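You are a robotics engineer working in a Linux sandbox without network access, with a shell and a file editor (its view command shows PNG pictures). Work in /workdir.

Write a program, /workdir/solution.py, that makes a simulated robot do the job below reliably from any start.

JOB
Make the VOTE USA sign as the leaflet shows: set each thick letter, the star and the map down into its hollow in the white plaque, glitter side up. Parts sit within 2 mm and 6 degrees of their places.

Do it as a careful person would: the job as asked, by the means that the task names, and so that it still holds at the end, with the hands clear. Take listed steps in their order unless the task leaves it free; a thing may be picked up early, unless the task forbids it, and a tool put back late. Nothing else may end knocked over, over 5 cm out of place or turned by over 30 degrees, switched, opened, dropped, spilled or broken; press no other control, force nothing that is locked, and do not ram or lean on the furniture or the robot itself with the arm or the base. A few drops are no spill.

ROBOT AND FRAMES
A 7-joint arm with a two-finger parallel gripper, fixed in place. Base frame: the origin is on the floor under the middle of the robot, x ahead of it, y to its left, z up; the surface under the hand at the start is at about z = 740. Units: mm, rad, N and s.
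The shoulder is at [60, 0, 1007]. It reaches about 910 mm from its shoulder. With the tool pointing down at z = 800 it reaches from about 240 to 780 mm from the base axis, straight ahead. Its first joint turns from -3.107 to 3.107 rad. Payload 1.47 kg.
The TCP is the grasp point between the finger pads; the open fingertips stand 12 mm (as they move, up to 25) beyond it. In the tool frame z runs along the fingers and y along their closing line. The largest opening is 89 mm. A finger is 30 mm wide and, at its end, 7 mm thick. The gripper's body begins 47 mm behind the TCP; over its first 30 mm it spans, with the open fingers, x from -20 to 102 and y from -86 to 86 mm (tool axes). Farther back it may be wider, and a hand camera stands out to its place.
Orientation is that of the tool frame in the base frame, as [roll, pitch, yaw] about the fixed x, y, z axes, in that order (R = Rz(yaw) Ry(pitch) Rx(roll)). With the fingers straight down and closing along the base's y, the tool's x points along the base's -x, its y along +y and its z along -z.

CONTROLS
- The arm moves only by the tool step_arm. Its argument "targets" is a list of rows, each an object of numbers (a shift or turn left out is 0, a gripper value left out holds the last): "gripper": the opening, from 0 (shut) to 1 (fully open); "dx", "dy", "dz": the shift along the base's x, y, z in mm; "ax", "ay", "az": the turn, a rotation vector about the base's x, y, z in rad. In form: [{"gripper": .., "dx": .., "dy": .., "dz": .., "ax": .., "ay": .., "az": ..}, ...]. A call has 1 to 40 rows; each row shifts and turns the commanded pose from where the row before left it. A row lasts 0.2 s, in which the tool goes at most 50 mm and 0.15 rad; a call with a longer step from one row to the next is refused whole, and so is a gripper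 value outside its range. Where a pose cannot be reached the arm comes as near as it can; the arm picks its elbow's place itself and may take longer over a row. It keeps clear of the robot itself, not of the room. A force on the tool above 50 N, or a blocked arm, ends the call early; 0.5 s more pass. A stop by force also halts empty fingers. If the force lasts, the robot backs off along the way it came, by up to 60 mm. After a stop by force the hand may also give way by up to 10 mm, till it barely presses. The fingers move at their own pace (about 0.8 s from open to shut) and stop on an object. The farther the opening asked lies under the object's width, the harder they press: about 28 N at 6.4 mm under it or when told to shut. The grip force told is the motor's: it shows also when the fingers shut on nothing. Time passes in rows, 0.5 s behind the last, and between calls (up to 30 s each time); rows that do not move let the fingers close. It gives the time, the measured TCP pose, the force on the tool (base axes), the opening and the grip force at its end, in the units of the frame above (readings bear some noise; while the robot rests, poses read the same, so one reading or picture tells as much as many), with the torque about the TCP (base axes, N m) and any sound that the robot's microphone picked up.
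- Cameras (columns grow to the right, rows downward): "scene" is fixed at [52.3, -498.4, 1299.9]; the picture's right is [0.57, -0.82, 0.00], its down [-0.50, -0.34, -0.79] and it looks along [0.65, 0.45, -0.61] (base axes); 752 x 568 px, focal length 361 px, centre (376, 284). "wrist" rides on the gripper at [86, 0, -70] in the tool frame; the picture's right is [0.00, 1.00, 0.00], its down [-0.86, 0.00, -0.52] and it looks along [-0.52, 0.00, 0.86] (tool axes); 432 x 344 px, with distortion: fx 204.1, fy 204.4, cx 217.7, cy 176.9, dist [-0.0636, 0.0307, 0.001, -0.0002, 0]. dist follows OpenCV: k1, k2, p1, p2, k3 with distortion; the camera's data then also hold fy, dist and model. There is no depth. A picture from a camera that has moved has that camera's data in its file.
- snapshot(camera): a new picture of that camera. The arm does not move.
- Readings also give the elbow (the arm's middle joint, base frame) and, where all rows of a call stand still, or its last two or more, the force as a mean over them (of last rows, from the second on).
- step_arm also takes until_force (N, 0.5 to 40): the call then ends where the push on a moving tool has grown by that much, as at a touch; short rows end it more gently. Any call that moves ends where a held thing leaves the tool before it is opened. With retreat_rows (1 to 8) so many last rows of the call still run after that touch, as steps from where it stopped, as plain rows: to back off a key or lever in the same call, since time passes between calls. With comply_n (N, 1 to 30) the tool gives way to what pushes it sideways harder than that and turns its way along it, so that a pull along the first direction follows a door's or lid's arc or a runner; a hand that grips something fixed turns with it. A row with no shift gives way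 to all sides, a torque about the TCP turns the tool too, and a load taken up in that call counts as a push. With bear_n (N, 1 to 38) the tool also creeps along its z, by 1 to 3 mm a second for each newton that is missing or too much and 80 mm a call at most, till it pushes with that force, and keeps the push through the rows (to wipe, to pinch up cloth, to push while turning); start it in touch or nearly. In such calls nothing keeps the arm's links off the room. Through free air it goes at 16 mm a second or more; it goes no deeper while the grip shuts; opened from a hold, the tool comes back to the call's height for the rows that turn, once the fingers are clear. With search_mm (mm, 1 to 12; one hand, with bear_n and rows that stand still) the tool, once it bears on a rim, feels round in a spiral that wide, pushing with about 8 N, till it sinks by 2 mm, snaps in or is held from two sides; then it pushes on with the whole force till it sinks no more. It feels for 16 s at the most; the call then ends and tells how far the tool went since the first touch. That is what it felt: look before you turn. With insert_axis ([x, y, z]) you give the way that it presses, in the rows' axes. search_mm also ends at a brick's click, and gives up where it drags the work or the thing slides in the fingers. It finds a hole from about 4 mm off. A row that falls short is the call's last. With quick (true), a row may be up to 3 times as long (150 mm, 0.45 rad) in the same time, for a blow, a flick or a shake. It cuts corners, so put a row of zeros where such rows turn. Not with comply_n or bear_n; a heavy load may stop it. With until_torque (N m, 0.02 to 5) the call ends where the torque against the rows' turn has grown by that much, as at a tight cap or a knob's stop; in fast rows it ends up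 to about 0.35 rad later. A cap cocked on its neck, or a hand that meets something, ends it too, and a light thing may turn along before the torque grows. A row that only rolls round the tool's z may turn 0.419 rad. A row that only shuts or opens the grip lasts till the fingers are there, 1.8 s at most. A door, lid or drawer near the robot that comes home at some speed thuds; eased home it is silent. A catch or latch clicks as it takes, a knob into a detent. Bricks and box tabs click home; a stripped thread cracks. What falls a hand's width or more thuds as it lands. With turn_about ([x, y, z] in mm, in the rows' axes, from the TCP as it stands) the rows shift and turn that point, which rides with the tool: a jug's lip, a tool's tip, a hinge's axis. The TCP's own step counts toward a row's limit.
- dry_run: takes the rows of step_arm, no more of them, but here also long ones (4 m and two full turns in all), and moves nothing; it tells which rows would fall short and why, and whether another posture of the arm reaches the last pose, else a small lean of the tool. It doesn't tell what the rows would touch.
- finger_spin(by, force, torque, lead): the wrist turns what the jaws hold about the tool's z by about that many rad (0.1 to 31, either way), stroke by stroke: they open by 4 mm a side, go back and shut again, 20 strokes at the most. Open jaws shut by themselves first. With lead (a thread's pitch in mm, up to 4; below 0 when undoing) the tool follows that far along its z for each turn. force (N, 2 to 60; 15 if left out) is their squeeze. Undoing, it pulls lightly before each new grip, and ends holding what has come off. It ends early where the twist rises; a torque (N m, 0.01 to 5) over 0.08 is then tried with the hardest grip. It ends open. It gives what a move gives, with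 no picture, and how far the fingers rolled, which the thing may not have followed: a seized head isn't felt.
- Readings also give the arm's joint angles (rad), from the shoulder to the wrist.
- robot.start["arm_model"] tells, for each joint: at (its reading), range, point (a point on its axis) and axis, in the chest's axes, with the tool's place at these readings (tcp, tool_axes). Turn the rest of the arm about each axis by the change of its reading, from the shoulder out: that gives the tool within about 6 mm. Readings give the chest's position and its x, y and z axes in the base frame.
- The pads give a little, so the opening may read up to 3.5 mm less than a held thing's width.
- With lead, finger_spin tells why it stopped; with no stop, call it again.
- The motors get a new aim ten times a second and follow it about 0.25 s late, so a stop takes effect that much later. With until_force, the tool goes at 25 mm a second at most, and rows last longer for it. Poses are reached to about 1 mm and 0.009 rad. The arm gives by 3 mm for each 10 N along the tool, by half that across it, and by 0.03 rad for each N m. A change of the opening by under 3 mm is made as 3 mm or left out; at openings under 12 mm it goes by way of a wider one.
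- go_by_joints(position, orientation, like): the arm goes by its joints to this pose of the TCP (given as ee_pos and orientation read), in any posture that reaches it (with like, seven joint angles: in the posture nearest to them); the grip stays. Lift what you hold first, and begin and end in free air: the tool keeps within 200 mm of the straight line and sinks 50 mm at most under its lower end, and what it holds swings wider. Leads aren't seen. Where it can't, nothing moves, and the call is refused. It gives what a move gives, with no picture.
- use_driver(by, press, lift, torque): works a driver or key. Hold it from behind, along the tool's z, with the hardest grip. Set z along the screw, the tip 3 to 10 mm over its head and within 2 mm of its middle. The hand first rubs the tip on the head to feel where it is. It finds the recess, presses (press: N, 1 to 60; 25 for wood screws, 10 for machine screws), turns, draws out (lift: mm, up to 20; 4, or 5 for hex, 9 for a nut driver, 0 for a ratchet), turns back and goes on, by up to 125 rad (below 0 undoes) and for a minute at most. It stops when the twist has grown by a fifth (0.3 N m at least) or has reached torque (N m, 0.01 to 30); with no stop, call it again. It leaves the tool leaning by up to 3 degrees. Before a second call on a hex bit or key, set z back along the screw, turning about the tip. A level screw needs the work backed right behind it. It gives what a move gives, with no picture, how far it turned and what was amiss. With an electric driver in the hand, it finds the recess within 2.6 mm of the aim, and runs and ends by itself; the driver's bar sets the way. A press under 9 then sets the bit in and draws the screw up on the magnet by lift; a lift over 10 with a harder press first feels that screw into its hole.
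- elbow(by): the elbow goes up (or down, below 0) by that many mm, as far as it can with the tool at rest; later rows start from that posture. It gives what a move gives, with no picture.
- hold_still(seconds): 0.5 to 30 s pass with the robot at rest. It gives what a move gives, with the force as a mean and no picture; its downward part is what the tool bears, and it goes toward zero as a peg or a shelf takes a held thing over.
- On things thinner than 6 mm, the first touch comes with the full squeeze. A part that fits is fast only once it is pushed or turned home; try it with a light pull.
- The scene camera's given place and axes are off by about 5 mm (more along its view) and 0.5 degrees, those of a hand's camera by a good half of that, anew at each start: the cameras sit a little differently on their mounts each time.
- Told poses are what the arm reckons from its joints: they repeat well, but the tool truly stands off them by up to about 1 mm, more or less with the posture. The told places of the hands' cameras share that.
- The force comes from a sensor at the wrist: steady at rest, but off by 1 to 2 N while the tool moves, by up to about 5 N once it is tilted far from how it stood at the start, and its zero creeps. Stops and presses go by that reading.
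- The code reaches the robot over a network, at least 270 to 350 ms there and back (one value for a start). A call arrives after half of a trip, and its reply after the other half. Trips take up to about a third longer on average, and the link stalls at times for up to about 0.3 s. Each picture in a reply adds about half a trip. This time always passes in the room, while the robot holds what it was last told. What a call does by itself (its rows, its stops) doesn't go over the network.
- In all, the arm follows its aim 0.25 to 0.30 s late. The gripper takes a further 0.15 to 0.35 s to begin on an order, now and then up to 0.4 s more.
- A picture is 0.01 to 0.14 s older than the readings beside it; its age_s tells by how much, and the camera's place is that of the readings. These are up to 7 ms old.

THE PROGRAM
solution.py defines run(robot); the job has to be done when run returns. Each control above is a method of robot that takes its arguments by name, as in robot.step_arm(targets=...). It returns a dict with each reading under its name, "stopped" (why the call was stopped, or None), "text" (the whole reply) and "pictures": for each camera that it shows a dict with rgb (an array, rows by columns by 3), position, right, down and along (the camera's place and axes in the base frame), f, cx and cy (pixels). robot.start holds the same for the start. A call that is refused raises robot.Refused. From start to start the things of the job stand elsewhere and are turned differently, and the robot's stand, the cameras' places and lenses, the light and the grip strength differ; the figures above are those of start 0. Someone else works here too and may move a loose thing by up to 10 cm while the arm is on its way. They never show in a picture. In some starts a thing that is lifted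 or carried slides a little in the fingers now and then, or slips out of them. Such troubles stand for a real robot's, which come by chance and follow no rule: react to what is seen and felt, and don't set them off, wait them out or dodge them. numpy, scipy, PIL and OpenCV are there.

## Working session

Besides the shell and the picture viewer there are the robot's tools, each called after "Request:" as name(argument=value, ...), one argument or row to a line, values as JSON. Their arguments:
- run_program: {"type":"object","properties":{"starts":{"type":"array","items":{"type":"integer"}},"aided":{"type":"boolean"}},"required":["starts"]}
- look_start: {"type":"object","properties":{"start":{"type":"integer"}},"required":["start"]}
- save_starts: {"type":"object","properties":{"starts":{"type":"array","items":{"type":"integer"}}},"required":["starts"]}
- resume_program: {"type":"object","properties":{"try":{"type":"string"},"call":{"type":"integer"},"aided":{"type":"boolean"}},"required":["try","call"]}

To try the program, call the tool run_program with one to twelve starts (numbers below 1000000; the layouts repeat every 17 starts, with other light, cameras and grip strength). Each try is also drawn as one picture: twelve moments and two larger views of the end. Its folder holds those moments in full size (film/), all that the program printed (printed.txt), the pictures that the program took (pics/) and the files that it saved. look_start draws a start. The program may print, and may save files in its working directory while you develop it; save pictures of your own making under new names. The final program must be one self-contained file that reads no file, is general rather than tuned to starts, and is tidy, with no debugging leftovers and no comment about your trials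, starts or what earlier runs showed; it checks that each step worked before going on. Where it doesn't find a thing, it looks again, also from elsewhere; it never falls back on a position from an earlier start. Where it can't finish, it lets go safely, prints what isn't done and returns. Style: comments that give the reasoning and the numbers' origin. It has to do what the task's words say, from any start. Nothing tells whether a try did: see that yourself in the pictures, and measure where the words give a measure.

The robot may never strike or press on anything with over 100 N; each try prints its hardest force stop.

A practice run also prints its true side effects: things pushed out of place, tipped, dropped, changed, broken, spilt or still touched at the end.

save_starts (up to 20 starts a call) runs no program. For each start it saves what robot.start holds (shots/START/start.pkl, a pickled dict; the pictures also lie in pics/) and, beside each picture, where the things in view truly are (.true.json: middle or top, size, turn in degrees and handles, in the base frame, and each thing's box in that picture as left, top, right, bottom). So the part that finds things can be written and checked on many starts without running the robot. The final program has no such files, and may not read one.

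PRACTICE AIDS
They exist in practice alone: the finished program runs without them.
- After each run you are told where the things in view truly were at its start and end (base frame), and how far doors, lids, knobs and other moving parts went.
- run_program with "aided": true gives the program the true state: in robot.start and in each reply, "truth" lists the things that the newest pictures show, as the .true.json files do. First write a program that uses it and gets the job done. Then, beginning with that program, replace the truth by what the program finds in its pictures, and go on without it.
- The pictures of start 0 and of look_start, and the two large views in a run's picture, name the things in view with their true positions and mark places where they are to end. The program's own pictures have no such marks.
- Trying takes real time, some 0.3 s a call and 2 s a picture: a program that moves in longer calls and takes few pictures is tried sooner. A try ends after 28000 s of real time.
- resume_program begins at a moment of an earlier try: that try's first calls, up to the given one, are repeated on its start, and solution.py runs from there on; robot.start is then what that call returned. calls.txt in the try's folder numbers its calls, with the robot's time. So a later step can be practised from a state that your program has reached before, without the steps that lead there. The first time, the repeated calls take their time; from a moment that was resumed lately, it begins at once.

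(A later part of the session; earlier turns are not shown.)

View /workdir/dev/a.png

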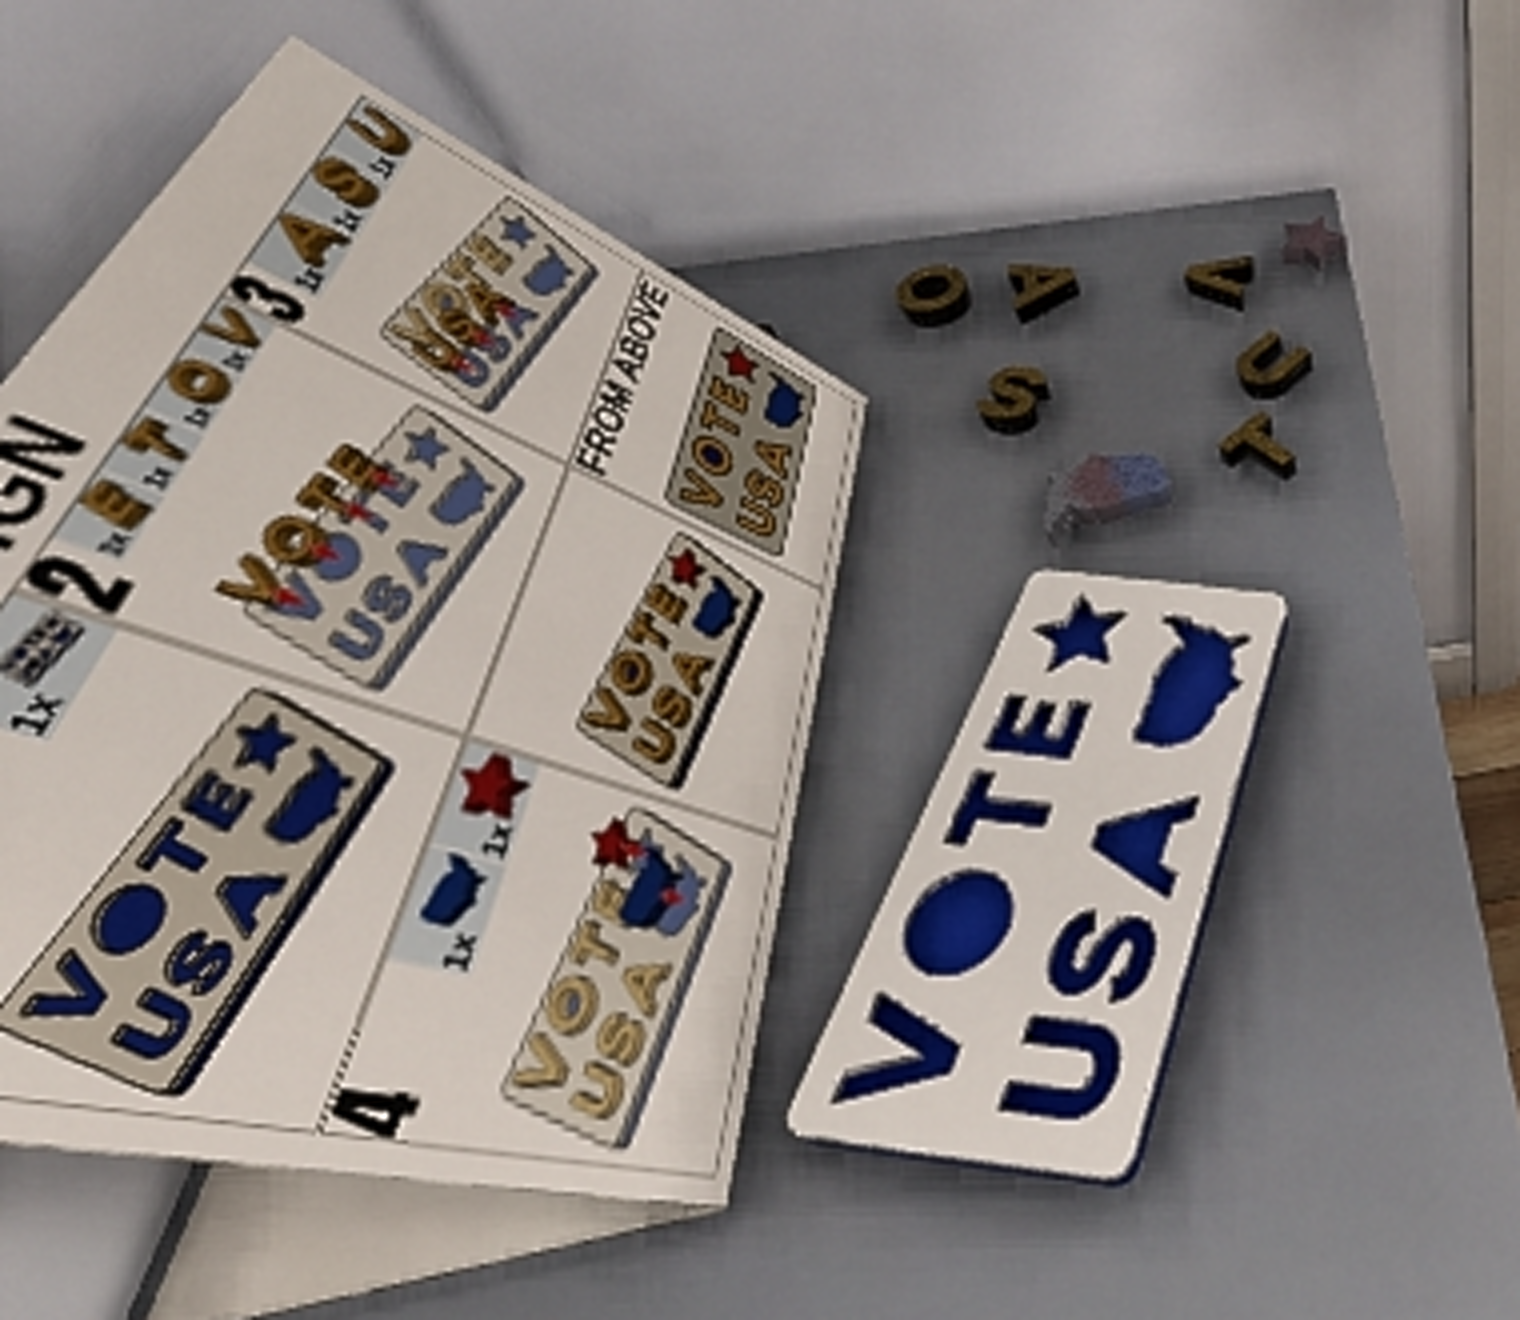

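View /workdir/dev/b.png

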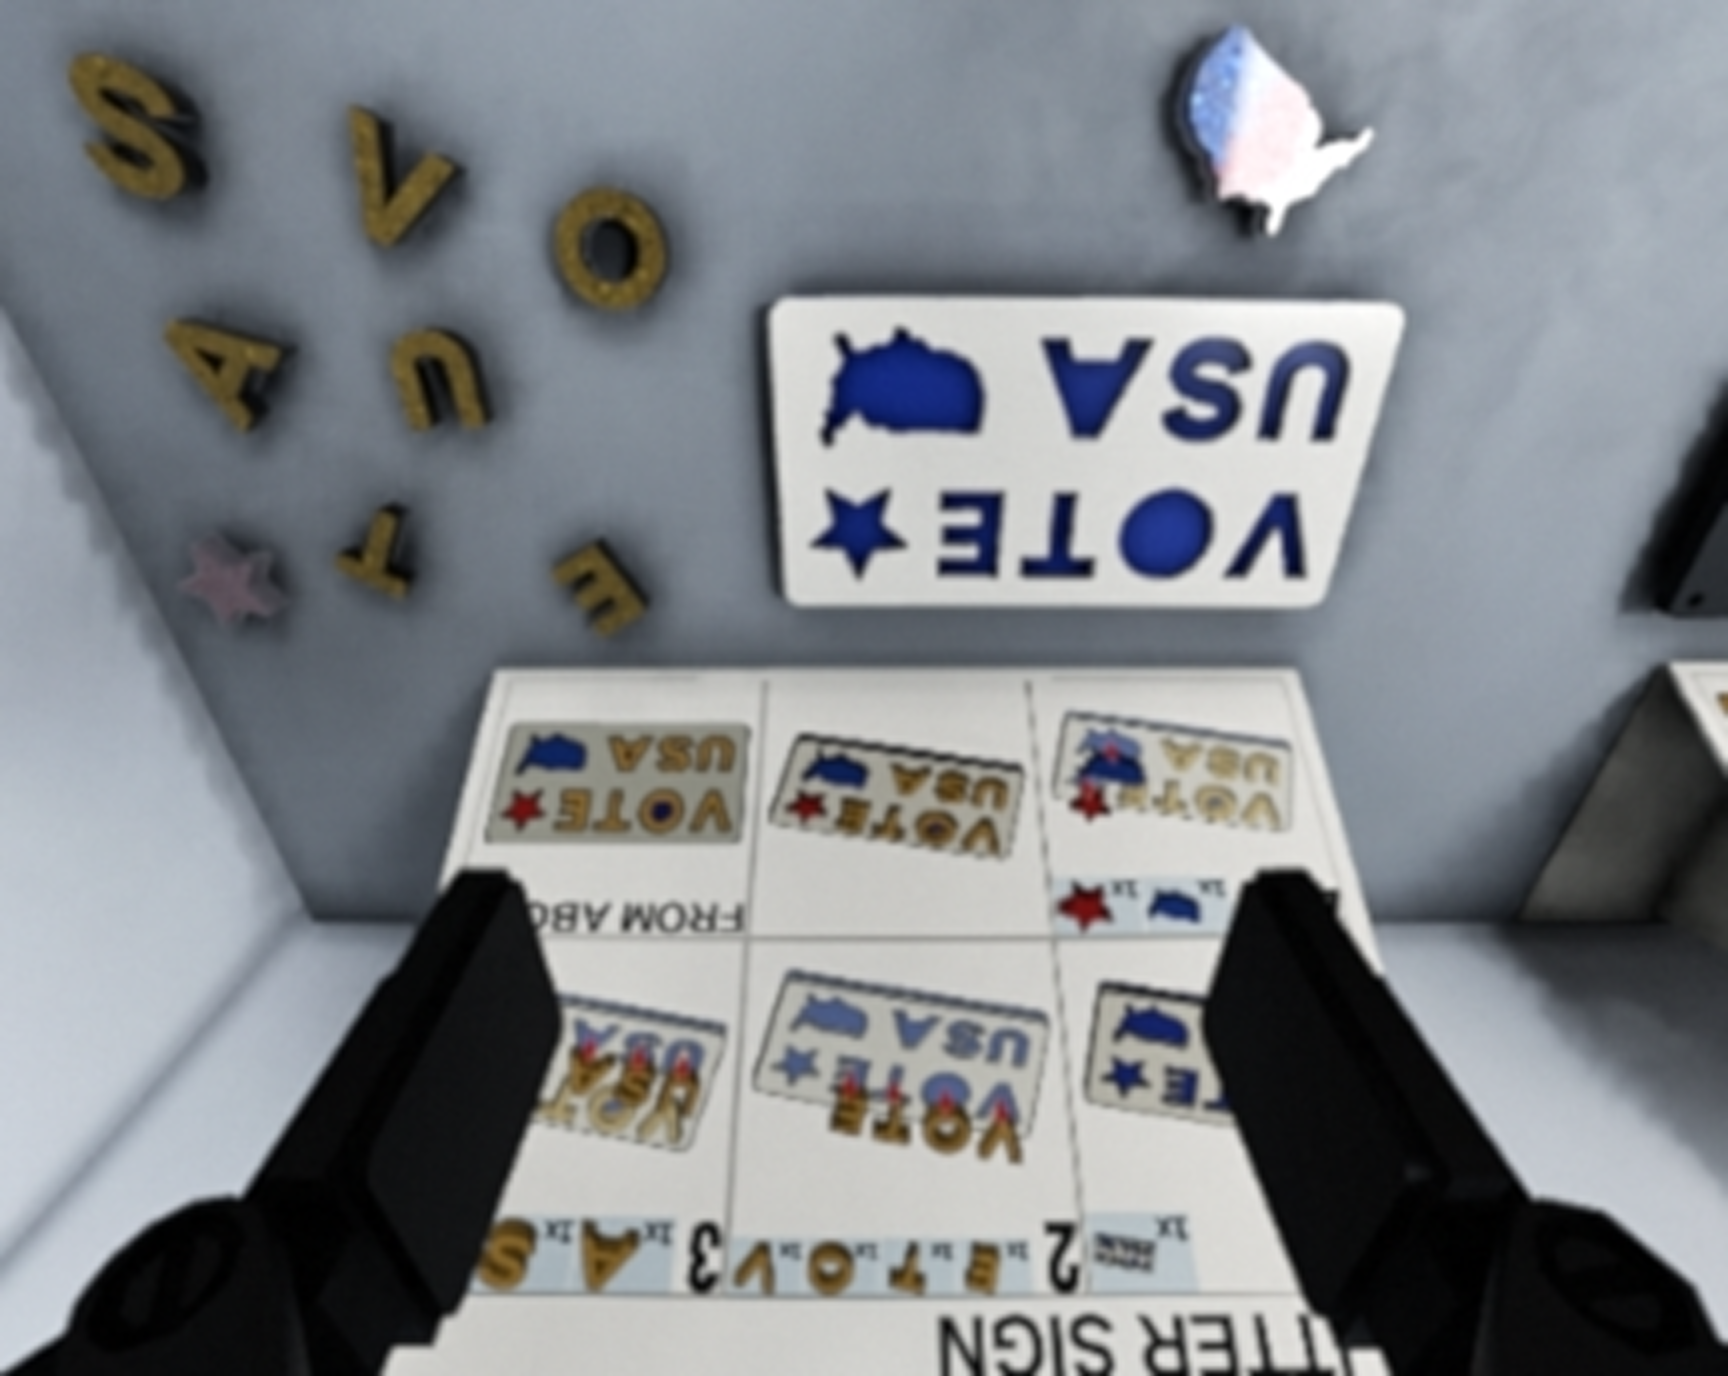

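View /workdir/runs/002_start12/pics/000_scene.png

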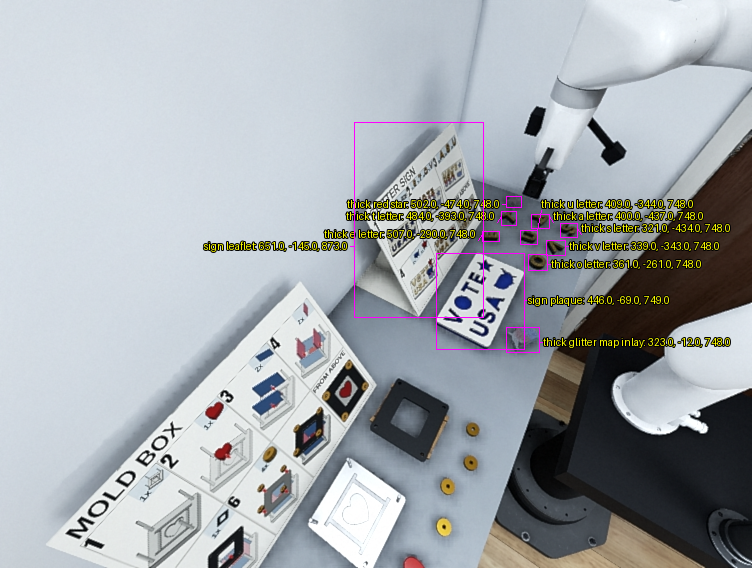

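```bash
cd /workdir; cat > dev/util.py <<'E'
import numpy as np, cv2, json, pickle
def proj(c,P):
    P=np.asarray(P,float)-np.asarray(c['position'])
    x=P@np.asarray(c['right']); y=P@np.asarray(c['down']); z=P@np.asarray(c['along'])
    z=np.where(z>1,z,np.nan)
    x=x/z;y=y/z
    if 'dist' in c:
        k1,k2,p1,p2,k3=c['dist']; r2=x*x+y*y
        g=1+k1*r2+k2*r2*r2+k3*r2**3
        x,y=x*g+2*p1*x*y+p2*(r2+2*x*x), y*g+p1*(r2+2*y*y)+2*p2*x*y
    return np.stack([c['f']*x+c['cx'],c.get('fy',c['f'])*y+c['cy']],-1)
def rect(c,cx,cy,yaw,w,h,res,z,interp=cv2.INTER_CUBIC):
    u=(np.arange(int(w/res))+.5)*res-w/2; v=h/2-(np.arange(int(h/res))+.5)*res
    U,V=np.meshgrid(u,v); co,si=np.cos(yaw),np.sin(yaw)
    P=np.stack([cx+co*U-si*V,cy+si*U+co*V,np.full_like(U,z)],-1)
    q=np.nan_to_num(proj(c,P),nan=-100).astype(np.float32)
    return cv2.remap(c['rgb'],q[...,0],q[...,1],interp)
def truth(s):
    T={}
    for c in ['scene','wrist']:
        for t in json.load(open(f'/workdir/shots/{s}/pics/000_{c}.true.json'))['things']: T[t['name']]=t
    return T
def start(s): return pickle.load(open(f'/workdir/shots/{s}/start.pkl','rb'))
def tile(ims,n):
    ims=list(ims)
    while len(ims)%n: ims.append(ims[0]*0)
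    return np.vstack([np.hstack(ims[i:i+n]) for i in range(0,len(ims),n)])
def save(p,rgb): cv2.imwrite(p,np.ascontiguousarray(rgb[...,::-1]) if rgb.ndim==3 else rgb)
E
cd dev; python3 -c "
from util import *
ims=[]
for s in range(17):
    d=start(s); yaw=np.radians(-90 if s in(12,14) else -45)
    ctr=np.array([-np.sin(yaw),np.cos(yaw)])*450+np.array([np.cos(yaw),np.sin(yaw)])*100
    im=rect(d['pictures']['scene'],*ctr,yaw,1100,1000,2.5,740).copy()
    for k in range(0,440,40): im[:,k+20]=im[:,k+20]*.7
    for k in range(0,400,40): im[k+20]=im[k+20]*.7
    cv2.circle(im,(180,380),5,(255,0,0),-1)
    cv2.putText(im,str(s),(10,40),0,1.3,(255,255,0),2)
    ims.append(im)
save('a.png',tile(ims,5))
"
```

```text
(no output)
```

View /workdir/dev/a.png

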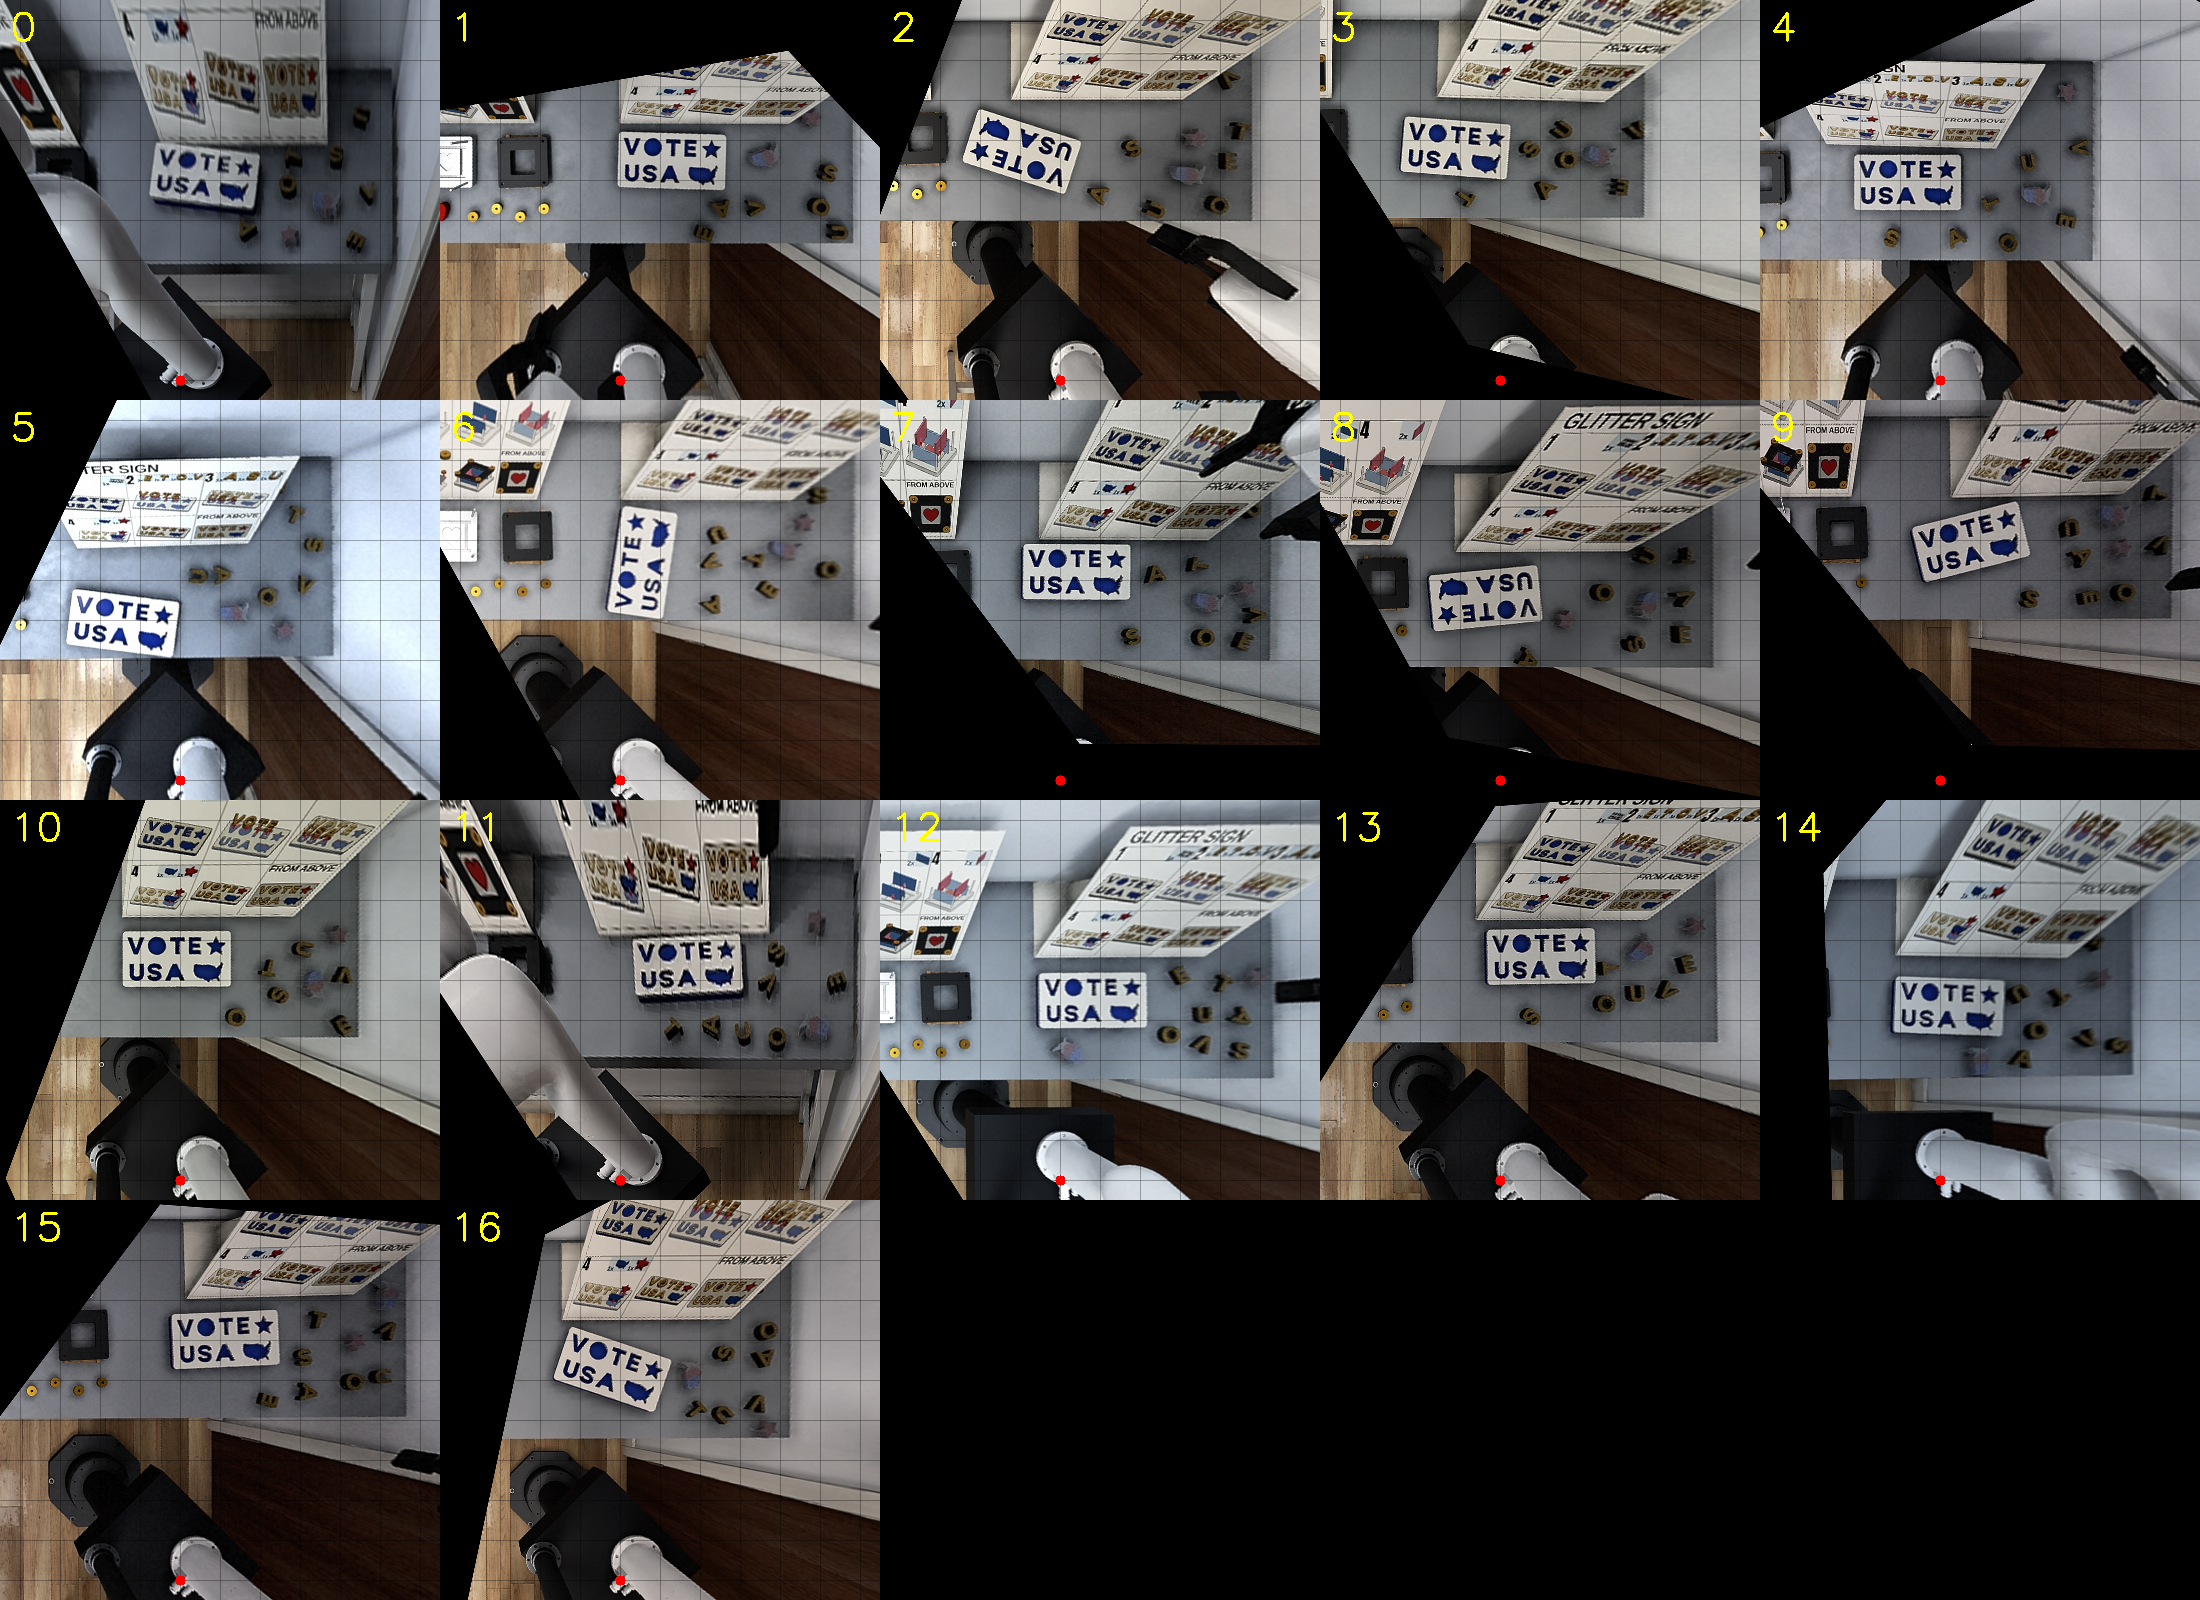

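```bash
cd /workdir; cat > dev/explib.py <<'E'
import numpy as np, pickle, time, os
from scipy.spatial.transform import Rotation as Rot
def down(yaw, tilt=0.0):
    """tool x points along yaw; tilt about tool y (positive 0.543 -> camera looks straight down)"""
    R=Rot.from_euler('xyz',[np.pi,0,yaw]).as_matrix()
    return R@Rot.from_rotvec([0,tilt,0]).as_matrix()
class Arm:
    def __init__(s,robot):
        s.robot=robot; s.r=robot.start; s.log=[]
        s.p=np.array(s.r['ee_pos']); s.R=Rot.from_euler('xyz',s.r['orientation']).as_matrix()
    def meas(s): return np.array(s.r['ee_pos']), Rot.from_euler('xyz',s.r['orientation']).as_matrix()
    def rows(s,p,R,step=45,astep=.14,g=None):
        d=np.array(p)-s.p; w=Rot.from_matrix(R@s.R.T).as_rotvec()
        n=int(max(1,np.ceil(np.linalg.norm(d)/step),np.ceil(np.linalg.norm(w)/astep)))
        row=dict(dx=d[0]/n,dy=d[1]/n,dz=d[2]/n,ax=w[0]/n,ay=w[1]/n,az=w[2]/n)
        if g is not None: row['gripper']=g
        s.p=np.array(p,float); s.R=R
        return [dict(row) for _ in range(n)]
    def go(s,rows,tag='',**k):
        t=time.time()
        s.r=s.robot.step_arm(targets=rows,**k)
        p,R=s.meas()
        print(tag,'t',s.r['time'],'real %.1f'%(time.time()-t),'err',(p-s.p).round(1),Rot.from_matrix(R@s.R.T).as_rotvec().round(4),'j',s.r['joint angles'],'F',s.r['force'],'open',s.r['opening'],s.r['stopped'],list(s.r.get('pictures',{})))
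        return s.r
    def move(s,p,R,tag='',g=None,**k): return s.go(s.rows(p,R,g=g)+[{}],tag,**k)
    def keep(s,tag,r=None):
        r=r or s.r
        s.log.append(dict(tag=tag,r=dict(r)))
    def dump(s): pickle.dump(s.log,open('log.pkl','wb'))
E
cat > dev/e1.py <<'E'
def run(robot):
    print(os.getcwd())
    a=Arm(robot)
    T={t['name']:t for t in robot.start['truth']}
    print(robot.start['truth'][0])
    a.keep('start')
    r=a.move([400,-100,1000],down(np.pi*.5),'m1'); print(r['text']); a.keep('m1')
    t=time.time(); r=robot.snapshot(camera='wrist'); print('snap',time.time()-t,list(r.keys()),r['text'])
    t=time.time(); r=robot.hold_still(seconds=0.5); print('hold',time.time()-t,list(r.keys()),r['text'])
    t=time.time(); r=robot.dry_run(targets=[dict(dx=500,dz=-200)]); print('dry',time.time()-t,r)
    t=time.time(); r=robot.dry_run(targets=[dict(dx=50,dz=-20)]); print('dry',time.time()-t,r)
    R=down(np.pi/2,0.543)
    cam=R@np.array([86,0,-70.])
    print(R@np.array([-.517,0,.856]))
    for x,y,h in [(446,-69,220),(446,-20,150),(446,-70,150),(446,-120,150),(420,-150,150),(350,-300,150),(350,-400,150),(420,-330,150),(470,-300,160),(420,-400,150)]:
        a.move(np.array([x,y,757+h])-cam,R,'top'); a.keep('top')
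    a.move([400,-250,900],down(np.pi/2),'up');a.keep('up')
    a.move([323,0,860],down(np.pi/2),'map');a.keep('map')
    a.move([323,-12,800],down(np.pi/2),'map');a.keep('map')
    a.move([323,-12,800],down(np.pi/2),'map',g=.5);a.keep('map')
    a.move([323,-12,800],down(np.pi/2),'map',g=.0);a.keep('map')
    a.dump()
E
cat dev/explib.py dev/e1.py > solution.py
```

```text
(no output)
```

Request:
run_program(
  starts=[12],
  aided=true,
)

```text
start 12: the program ran to its end; ended at 33 s after 20 calls; force stops 0; side effects: none; picture: runs/003_start12/film.png
truly, at the start (base frame, mm): sign plaque middle [446.0, -69.0, 749.0], turned -90.0 degrees; thick v letter middle [339.0, -343.0, 748.0], turned 59.0 degrees; thick o letter middle [361.0, -261.0, 748.0], turned -165.0 degrees; thick t letter middle [484.0, -393.0, 748.0], turned -119.0 degrees; thick e letter middle [507.0, -290.0, 748.0], turned -60.0 degrees; thick u letter middle [409.0, -344.0, 748.0], turned -88.0 degrees; thick s letter middle [321.0, -434.0, 748.0], turned 74.0 degrees; thick a letter middle [400.0, -437.0, 748.0], turned 139.0 degrees; thick red star middle [502.0, -474.0, 748.0], turned 33.0 degrees; thick glitter map inlay middle [323.0, -12.0, 748.0], turned 57.0 degrees; sign leaflet middle [651.0, -145.0, 873.0], turned -90.0 degrees
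truly, at the end (base frame, mm): sign plaque middle [446.0, -69.0, 749.0], turned -90.0 degrees; thick v letter middle [339.0, -343.0, 748.0], turned 59.0 degrees; thick o letter middle [361.0, -261.0, 748.0], turned -165.0 degrees; thick t letter middle [484.0, -393.0, 748.0], turned -119.0 degrees; thick e letter middle [507.0, -290.0, 748.0], turned -60.0 degrees; thick u letter middle [409.0, -344.0, 748.0], turned -88.0 degrees; thick s letter middle [321.0, -434.0, 748.0], turned 74.0 degrees; thick a letter middle [400.0, -437.0, 748.0], turned 139.0 degrees; thick red star middle [502.0, -474.0, 748.0], turned 33.0 degrees; thick glitter map inlay middle [323.0, -12.0, 748.0], turned 57.0 degrees; sign leaflet middle [651.0, -145.0, 873.0], turned -90.0 degrees
pictures': {}}
[ 1.22391830e-16 -3.34948086e-04 -1.00001244e+00]
top t 8.5 real 0.4 err [-44.6   4.3 129.4] [-0.5449 -0.0145  0.0655] j [-2.697, -1.991, 0.463, 2.138, 1.332, 2.709, 3.06] F [0.2, 0.3, 0.1] open 88.9 None []
top t 9.6 real 0.3 err [-44.6 -44.5 199.5] [-0.5449 -0.0145  0.0655] j [-2.697, -1.991, 0.463, 2.138, 1.332, 2.709, 3.06] F [0.3, 0.2, 0.0] open 88.9 None []
top t 11.1 real 0.3 err [-45.1 -44.2 199.7] [-0.5428 -0.0173  0.0637] j [-2.677, -1.894, 0.611, 2.112, 1.337, 2.548, 3.042] F [-0.4, -0.2, 0.0] open 88.9 None []
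top t 12.6 real 0.4 err [-45.3 -43.8 199.8] [-0.5428 -0.0173  0.0637] j [-2.679, -1.766, 0.749, 2.061, 1.326, 2.382, 3.028] F [-0.2, 0.2, 0.1] open 88.9 None []
top t 13.9 real 0.3 err [-45.3 -44.7 199.5] [-0.5428 -0.0173  0.0637] j [-2.695, -1.698, 0.81, 2.084, 1.267, 2.29, 2.946] F [0.1, 0.1, 0.0] open 88.9 None []
top t 15.8 real 0.4 err [-44.3 -44.6 199.7] [-0.5428 -0.0173  0.0637] j [-3.04, -1.484, 0.99, 1.895, 1.272, 2.084, 2.747] F [-0.3, 0.4, 0.1] open 88.9 None []
top t 17.5 real 0.4 err [-44.9 -22.8 200.2] [-0.5408 -0.017   0.0627] j [-3.065, -0.733, 1.567, 1.702, 0.737, 1.478, 3.061] F [0.0, -0.1, 0.4] open 88.9 None []
top t 19.2 real 0.5 err [-44.8 -22.2 200. ] [-0.5449 -0.0159  0.063 ] j [-2.862, -1.072, 1.3, 1.751, 1.023, 1.716, 3.063] F [0.0, -0.1, -0.2] open 88.9 None []
top t 20.9 real 0.4 err [-44.7 -22.2 199.7] [-0.5438 -0.017   0.0669] j [-3.018, -1.508, 0.955, 1.648, 1.438, 2.175, 3.06] F [0.2, 0.2, 0.3] open 88.9 None []
top t 22.4 real 0.4 err [-3.600e+01  2.000e-01  2.022e+02] [-0.5446 -0.0227  0.0601] j [-3.065, -1.112, 1.346, 1.564, 1.108, 1.775, 3.063] F [-0.6, -0.3, 0.0] open 88.9 None []
up t 25.3 real 0.6 err [-3.490e+01 -1.000e-01  2.023e+02] [-0.549   0.014   0.0672] j [-2.402, -1.676, 0.717, 2.187, 1.098, 1.759, 3.06] F [-0.3, 0.0, 0.2] open 88.9 None []
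map t 27.0 real 0.5 err [  -4.2 -101.6  218.8] [-0.5472  0.0163  0.072 ] j [-2.271, -2.023, 0.407, 2.351, 0.937, 2.129, 3.06] F [-0.1, -0.1, -0.1] open 88.9 None []
map t 28.9 real 0.4 err [ -4.2 -89.8 277.8] [-0.5463  0.0173  0.0717] j [-2.271, -2.023, 0.408, 2.353, 0.937, 2.131, 3.06] F [-0.2, -0.3, -0.1] open 88.9 None []
map t 30.8 real 0.4 err [ -4.2 -89.9 277.8] [-0.5463  0.0173  0.0717] j [-2.271, -2.023, 0.408, 2.353, 0.937, 2.131, 3.06] F [-0.3, -0.2, 0.0] open 44.1 None []
map t 32.7 real 0.6 err [ -4.2 -89.9 277.8] [-0.5463  0.0173  0.0717] j [-2.271, -2.023, 0.408, 2.353, 0.937, 2.131, 3.06] F [-0.2, -0.3, 0.0] open 0.0 None []
```

```bash
cd /workdir; ls -R runs/003_start12; head -60 runs/003_start12/printed.txt; cat runs/003_start12/calls.txt
```

```text
runs/003_start12:
calls.txt
film
film.png
log.pkl
pics
printed.txt
solution.py

runs/003_start12/film:
00_0s.png
01_6s.png
02_6s.png
03_11s.png
04_11s.png
05_17s.png
06_17s.png
07_25s.png
08_25s.png
09_31s.png
10_31s.png
11_33s.png

runs/003_start12/pics:
000_scene.json
000_scene.png
000_wrist.json
000_wrist.png
002_wrist.json
002_wrist.png
/workdir/runs/003_start12
{'name': 'sign plaque', 'centre': [446.0, -69.0, 749.0], 'size': [260.0, 134.0, 18.0], 'yaw': -90.0, 'tilt': 0, 'foot_top_z': [740.0, 758.0]}
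m1 t 3.9 real 0.9 err [ 1.6 -0.5  3.3] [-0.0021  0.0035  0.0662] j [-2.697, -1.988, 0.459, 2.135, 1.33, 2.71, 3.061] F [0.2, 0.0, -0.4] open 88.9 None []
time: 3.9
ee_pos: [401.6, -100.5, 1003.3]
orientation: [-3.138, 0.002, 1.637]
force: [0.2, 0.0, -0.4]
moment: [-0.02, 0.02, 0.0]
opening: 88.9
gripper_force: 0.0
joint angles: [-2.697, -1.988, 0.459, 2.135, 1.33, 2.71, 3.061]
elbow: [329.1, 102.9, 930.9]
out of reach, approached as far as the arm can: row 12 (row 12: joint 2, 7 at its end (1 is at the shoulder); short by 4.0 mm and 0.07 rad)
joints allow a turn about the tool's z of: [0.0, -6.283]
chest position: [0.0, -0.0, 1007.1]
chest axes: [[1.0, 0.0, 0.0], [0.0, 1.0, 0.0], [0.0, 0.0, 1.0]]
snap 0.49427080154418945 ['stopped', 'text', 'taken', 'truth', 'pictures'] taken
hold 0.28449463844299316 ['stopped', 'text', 'time', 'ee_pos', 'orientation', 'force', 'mean force', 'moment', 'opening', 'gripper_force', 'joint angles', 'elbow', 'chest position', 'chest axes', 'truth', 'pictures'] time: 5.8
ee_pos: [401.6, -100.6, 1003.3]
orientation: [-3.138, 0.002, 1.637]
force: [0.2, -0.2, -0.5]
mean force: [0.2, 0.07, -0.34]
moment: [0.01, 0.03, 0.01]
opening: 88.9
gripper_force: 0.1
joint angles: [-2.697, -1.988, 0.459, 2.135, 1.33, 2.71, 3.061]
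elbow: [329.1, 102.9, 930.9]
chest position: [0.0, -0.0, 1007.1]
chest axes: [[1.0, 0.0, 0.0], [0.0, 1.0, 0.0], [0.0, 0.0, 1.0]]
dry 0.24730420112609863 {'stopped': None, 'text': 'would fall short: row 1 (row 1: joint 2, 7 at its end (1 is at the shoulder); short by 539.0 mm and 0.0 rad; no clear posture reaches the last pose from here)', 'would fall short': 'row 1 (row 1: joint 2, 7 at its end (1 is at the shoulder); short by 539.0 mm and 0.0 rad; no clear posture reaches the last pose from here)', 'truth': [{'name': 'sign plaque', 'centre': [446.0, -69.0, 749.0], 'size': [260.0, 134.0, 18.0], 'yaw': -90.0, 'tilt': 0, 'foot_top_z': [740.0, 758.0]}, {'name': 'thick v letter', 'centre': [339.0, -343.0, 748.0], 'size': [39.0, 40.0, 16.0], 'yaw': 59.0, 'tilt': 0, 'foot_top_z': [740.0, 756.0]}, {'name': 'thick o letter', 'centre': [361.0, -261.0, 748.0], 'size': [43.0, 43.0, 16.0], 'yaw': -165.0, 'tilt': 0, 'foot_top_z': [740.0, 756.0]}, {'name': 'thick t letter', 'centre': [484.0, -393.0, 748.0], 'size': [34.0, 40.0, 16.0], 'yaw': -119.0, 'tilt': 0, 'foot_top_z': [740.0, 756.0]}, {'name': 'thick e letter', 'centre': [507.0, -290.0, 748.0], 'size': [28.0, 40.0, 16.0], 'yaw': -60.0, 'tilt': 0, 'foot_top_z': [740.0, 756.0]}, {'name': 'thick u letter', 'centre': [409.0, -344.0, 748.0], 'size': [33.0, 40.0, 16.0], 'yaw': -88.0, 'tilt': 0, 'foot_top_z': [740.0, 756.0]}, {'name': 'thick s letter', 'centre': [321.0, -434.0, 748.0], 'size': [34.0, 41.0, 16.0], 'yaw': 74.0, 'tilt': 0, 'foot_top_z': [740.0, 756.0]}, {'name': 'thick a letter', 'centre': [400.0, -437.0, 748.0], 'size': [45.0, 40.0, 16.0], 'yaw': 139.0, 'tilt': 0, 'foot_top_z': [740.0, 756.0]}, {'name': 'thick red star', 'centre': [502.0, -474.0, 748.0], 'size': [45.0, 43.0, 16.0], 'yaw': 33.0, 'tilt': 0, 'foot_top_z': [740.0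, 756.0]}, {'name': 'thick glitter map inlay', 'centre': [323.0, -12.0, 748.0], 'size': [70.0, 48.0, 16.0], 'yaw': 57.0, 'tilt': 0, 'foot_top_z': [740.0, 756.0]}, {'name': 'sign leaflet', 'centre': [651.0, -145.0, 873.0], 'size': [420.0, 193.0, 265.0], 'yaw': -90.0, 'tilt': 0, 'foot_top_z': [740.0, 1005.0]}, {'name': 'thumb nut', 'centre': [340.0, 241.0, 746.0], 'size': [25.0, 25.0, 12.0], 'yaw': -90.0, 'tilt': 0, 'foot_top_z': [740.0, 752.0]}], 'pictures': {}}
dry 0.11059808731079102 {'stopped': None, 'text': "would fall short: row 1 (row 1: the arm would meet the robot's body; short by 54.0 mm and 0.0 rad; another posture of the arm reaches the last pose)", 'would fall short': "row 1 (row 1: the arm would meet the robot's body; short by 54.0 mm and 0.0 rad; another posture of the arm reaches the last pose)", 'truth': [{'name': 'sign plaque', 'centre': [446.0, -69.0, 749.0], 'size': [260.0, 134.0, 18.0], 'yaw': -90.0, 'tilt': 0, 'foot_top_z': [740.0, 758.0]}, {'name': 'thick v letter', 'centre': [339.0, -343.0, 748.0], 'size': [39.0, 40.0, 16.0], 'yaw': 59.0, 'tilt': 0, 'foot_top_z': [740.0, 756.0]}, {'name': 'thick o letter', 'centre': [361.0, -261.0, 748.0], 'size': [43.0, 43.0, 16.0], 'yaw': -165.0, 'tilt': 0, 'foot_top_z': [740.0, 756.0]}, {'name': 'thick t letter', 'centre': [484.0, -393.0, 748.0], 'size': [34.0, 40.0, 16.0], 'yaw': -119.0, 'tilt': 0, 'foot_top_z': [740.0, 756.0]}, {'name': 'thick e letter', 'centre': [507.0, -290.0, 748.0], 'size': [28.0, 40.0, 16.0], 'yaw': -60.0, 'tilt': 0, 'foot_top_z': [740.0, 756.0]}, {'name': 'thick u letter', 'centre': [409.0, -344.0, 748.0], 'size': [33.0, 40.0, 16.0], 'yaw': -88.0, 'tilt': 0, 'foot_top_z': [740.0, 756.0]}, {'name': 'thick s letter', 'centre': [321.0, -434.0, 748.0], 'size': [34.0, 41.0, 16.0], 'yaw': 74.0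, 'tilt': 0, 'foot_top_z': [740.0, 756.0]}, {'name': 'thick a letter', 'centre': [400.0, -437.0, 748.0], 'size': [45.0, 40.0, 16.0], 'yaw': 139.0, 'tilt': 0, 'foot_top_z': [740.0, 756.0]}, {'name': 'thick red star', 'centre': [502.0, -474.0, 748.0], 'size': [45.0, 43.0, 16.0], 'yaw': 33.0, 'tilt': 0, 'foot_top_z': [740.0, 756.0]}, {'name': 'thick glitter map inlay', 'centre': [323.0, -12.0, 748.0], 'size': [70.0, 48.0, 16.0], 'yaw': 57.0, 'tilt': 0, 'foot_top_z': [740.0, 756.0]}, {'name': 'sign leaflet', 'centre': [651.0, -145.0, 873.0], 'size': [420.0, 193.0, 265.0], 'yaw': -90.0, 'tilt': 0, 'foot_top_z': [740.0, 1005.0]}, {'name': 'thumb nut', 'centre': [340.0, 241.0, 746.0], 'size': [25.0, 25.0, 12.0], 'yaw': -90.0, 'tilt': 0, 'foot_top_z': [740.0, 752.0]}], 'pictures': {}}
[ 1.22391830e-16 -3.34948086e-04 -1.00001244e+00]
top t 8.5 real 0.4 err [-44.6   4.3 129.4] [-0.5449 -0.0145  0.0655] j [-2.697, -1.991, 0.463, 2.138, 1.332, 2.709, 3.06] F [0.2, 0.3, 0.1] open 88.9 None []
top t 9.6 real 0.3 err [-44.6 -44.5 199.5] [-0.5449 -0.0145  0.0655] j [-2.697, -1.991, 0.463, 2.138, 1.332, 2.709, 3.06] F [0.3, 0.2, 0.0] open 88.9 None []
top t 11.1 real 0.3 err [-45.1 -44.2 199.7] [-0.5428 -0.0173  0.0637] j [-2.677, -1.894, 0.611, 2.112, 1.337, 2.548, 3.042] F [-0.4, -0.2, 0.0] open 88.9 None []
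top t 12.6 real 0.4 err [-45.3 -43.8 199.8] [-0.5428 -0.0173  0.0637] j [-2.679, -1.766, 0.749, 2.061, 1.326, 2.382, 3.028] F [-0.2, 0.2, 0.1] open 88.9 None []
top t 13.9 real 0.3 err [-45.3 -44.7 199.5] [-0.5428 -0.0173  0.0637] j [-2.695, -1.698, 0.81, 2.084, 1.267, 2.29, 2.946] F [0.1, 0.1, 0.0] open 88.9 None []
top t 15.8 real 0.4 err [-44.3 -44.6 199.7] [-0.5428 -0.0173  0.0637] j [-3.04, -1.484, 0.99, 1.895, 1.272, 2.084, 2.747] F [-0.3, 0.4, 0.1] open 88.9 None []
top t 17.5 real 0.4 err [-44.9 -22.8 200.2] [-0.5408 -0.017   0.0627] j [-3.065, -0.733, 1.567, 1.702, 0.737, 1.478, 3.061] F [0.0, -0.1, 0.4] open 88.9 None []
top t 19.2 real 0.5 err [-44.8 -22.2 200. ] [-0.5449 -0.0159  0.063 ] j [-2.862, -1.072, 1.3, 1.751, 1.023, 1.716, 3.063] F [0.0, -0.1, -0.2] open 88.9 None []
top t 20.9 real 0.4 err [-44.7 -22.2 199.7] [-0.5438 -0.017   0.0669] j [-3.018, -1.508, 0.955, 1.648, 1.438, 2.175, 3.06] F [0.2, 0.2, 0.3] open 88.9 None []
top t 22.4 real 0.4 err [-3.600e+01  2.000e-01  2.022e+02] [-0.5446 -0.0227  0.0601] j [-3.065, -1.112, 1.346, 1.564, 1.108, 1.775, 3.063] F [-0.6, -0.3, 0.0] open 88.9 None []
up t 25.3 real 0.6 err [-3.490e+01 -1.000e-01  2.023e+02] [-0.549   0.014   0.0672] j [-2.402, -1.676, 0.717, 2.187, 1.098, 1.759, 3.06] F [-0.3, 0.0, 0.2] open 88.9 None []
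map t 27.0 real 0.5 err [  -4.2 -101.6  218.8] [-0.5472  0.0163  0.072 ] j [-2.271, -2.023, 0.407, 2.351, 0.937, 2.129, 3.06] F [-0.1, -0.1, -0.1] open 88.9 None []
map t 28.9 real 0.4 err [ -4.2 -89.8 277.8] [-0.5463  0.0173  0.0717] j [-2.271, -2.023, 0.408, 2.353, 0.937, 2.131, 3.06] F [-0.2, -0.3, -0.1] open 88.9 None []
map t 30.8 real 0.4 err [ -4.2 -89.9 277.8] [-0.5463  0.0173  0.0717] j [-2.271, -2.023, 0.408, 2.353, 0.937, 2.131, 3.06] F [-0.3, -0.2, 0.0] open 44.1 None []
map t 32.7 real 0.6 err [ -4.2 -89.9 277.8] [-0.5463  0.0173  0.0717] j [-2.271, -2.023, 0.408, 2.353, 0.937, 2.131, 3.06] F [-0.2, -0.3, 0.0] open 0.0 None []
1 3.9 s step_arm
2 4.3 s snapshot
3 5.8 s hold_still
4 6.2 s dry_run
5 6.6 s dry_run
6 8.5 s step_arm
7 9.6 s step_arm
8 11.1 s step_arm
9 12.6 s step_arm
10 13.9 s step_arm
11 15.8 s step_arm
12 17.5 s step_arm
13 19.2 s step_arm
14 20.9 s step_arm
15 22.4 s step_arm
16 25.3 s step_arm
17 27.0 s step_arm
18 28.9 s step_arm
19 30.8 s step_arm
20 32.7 s step_arm
```

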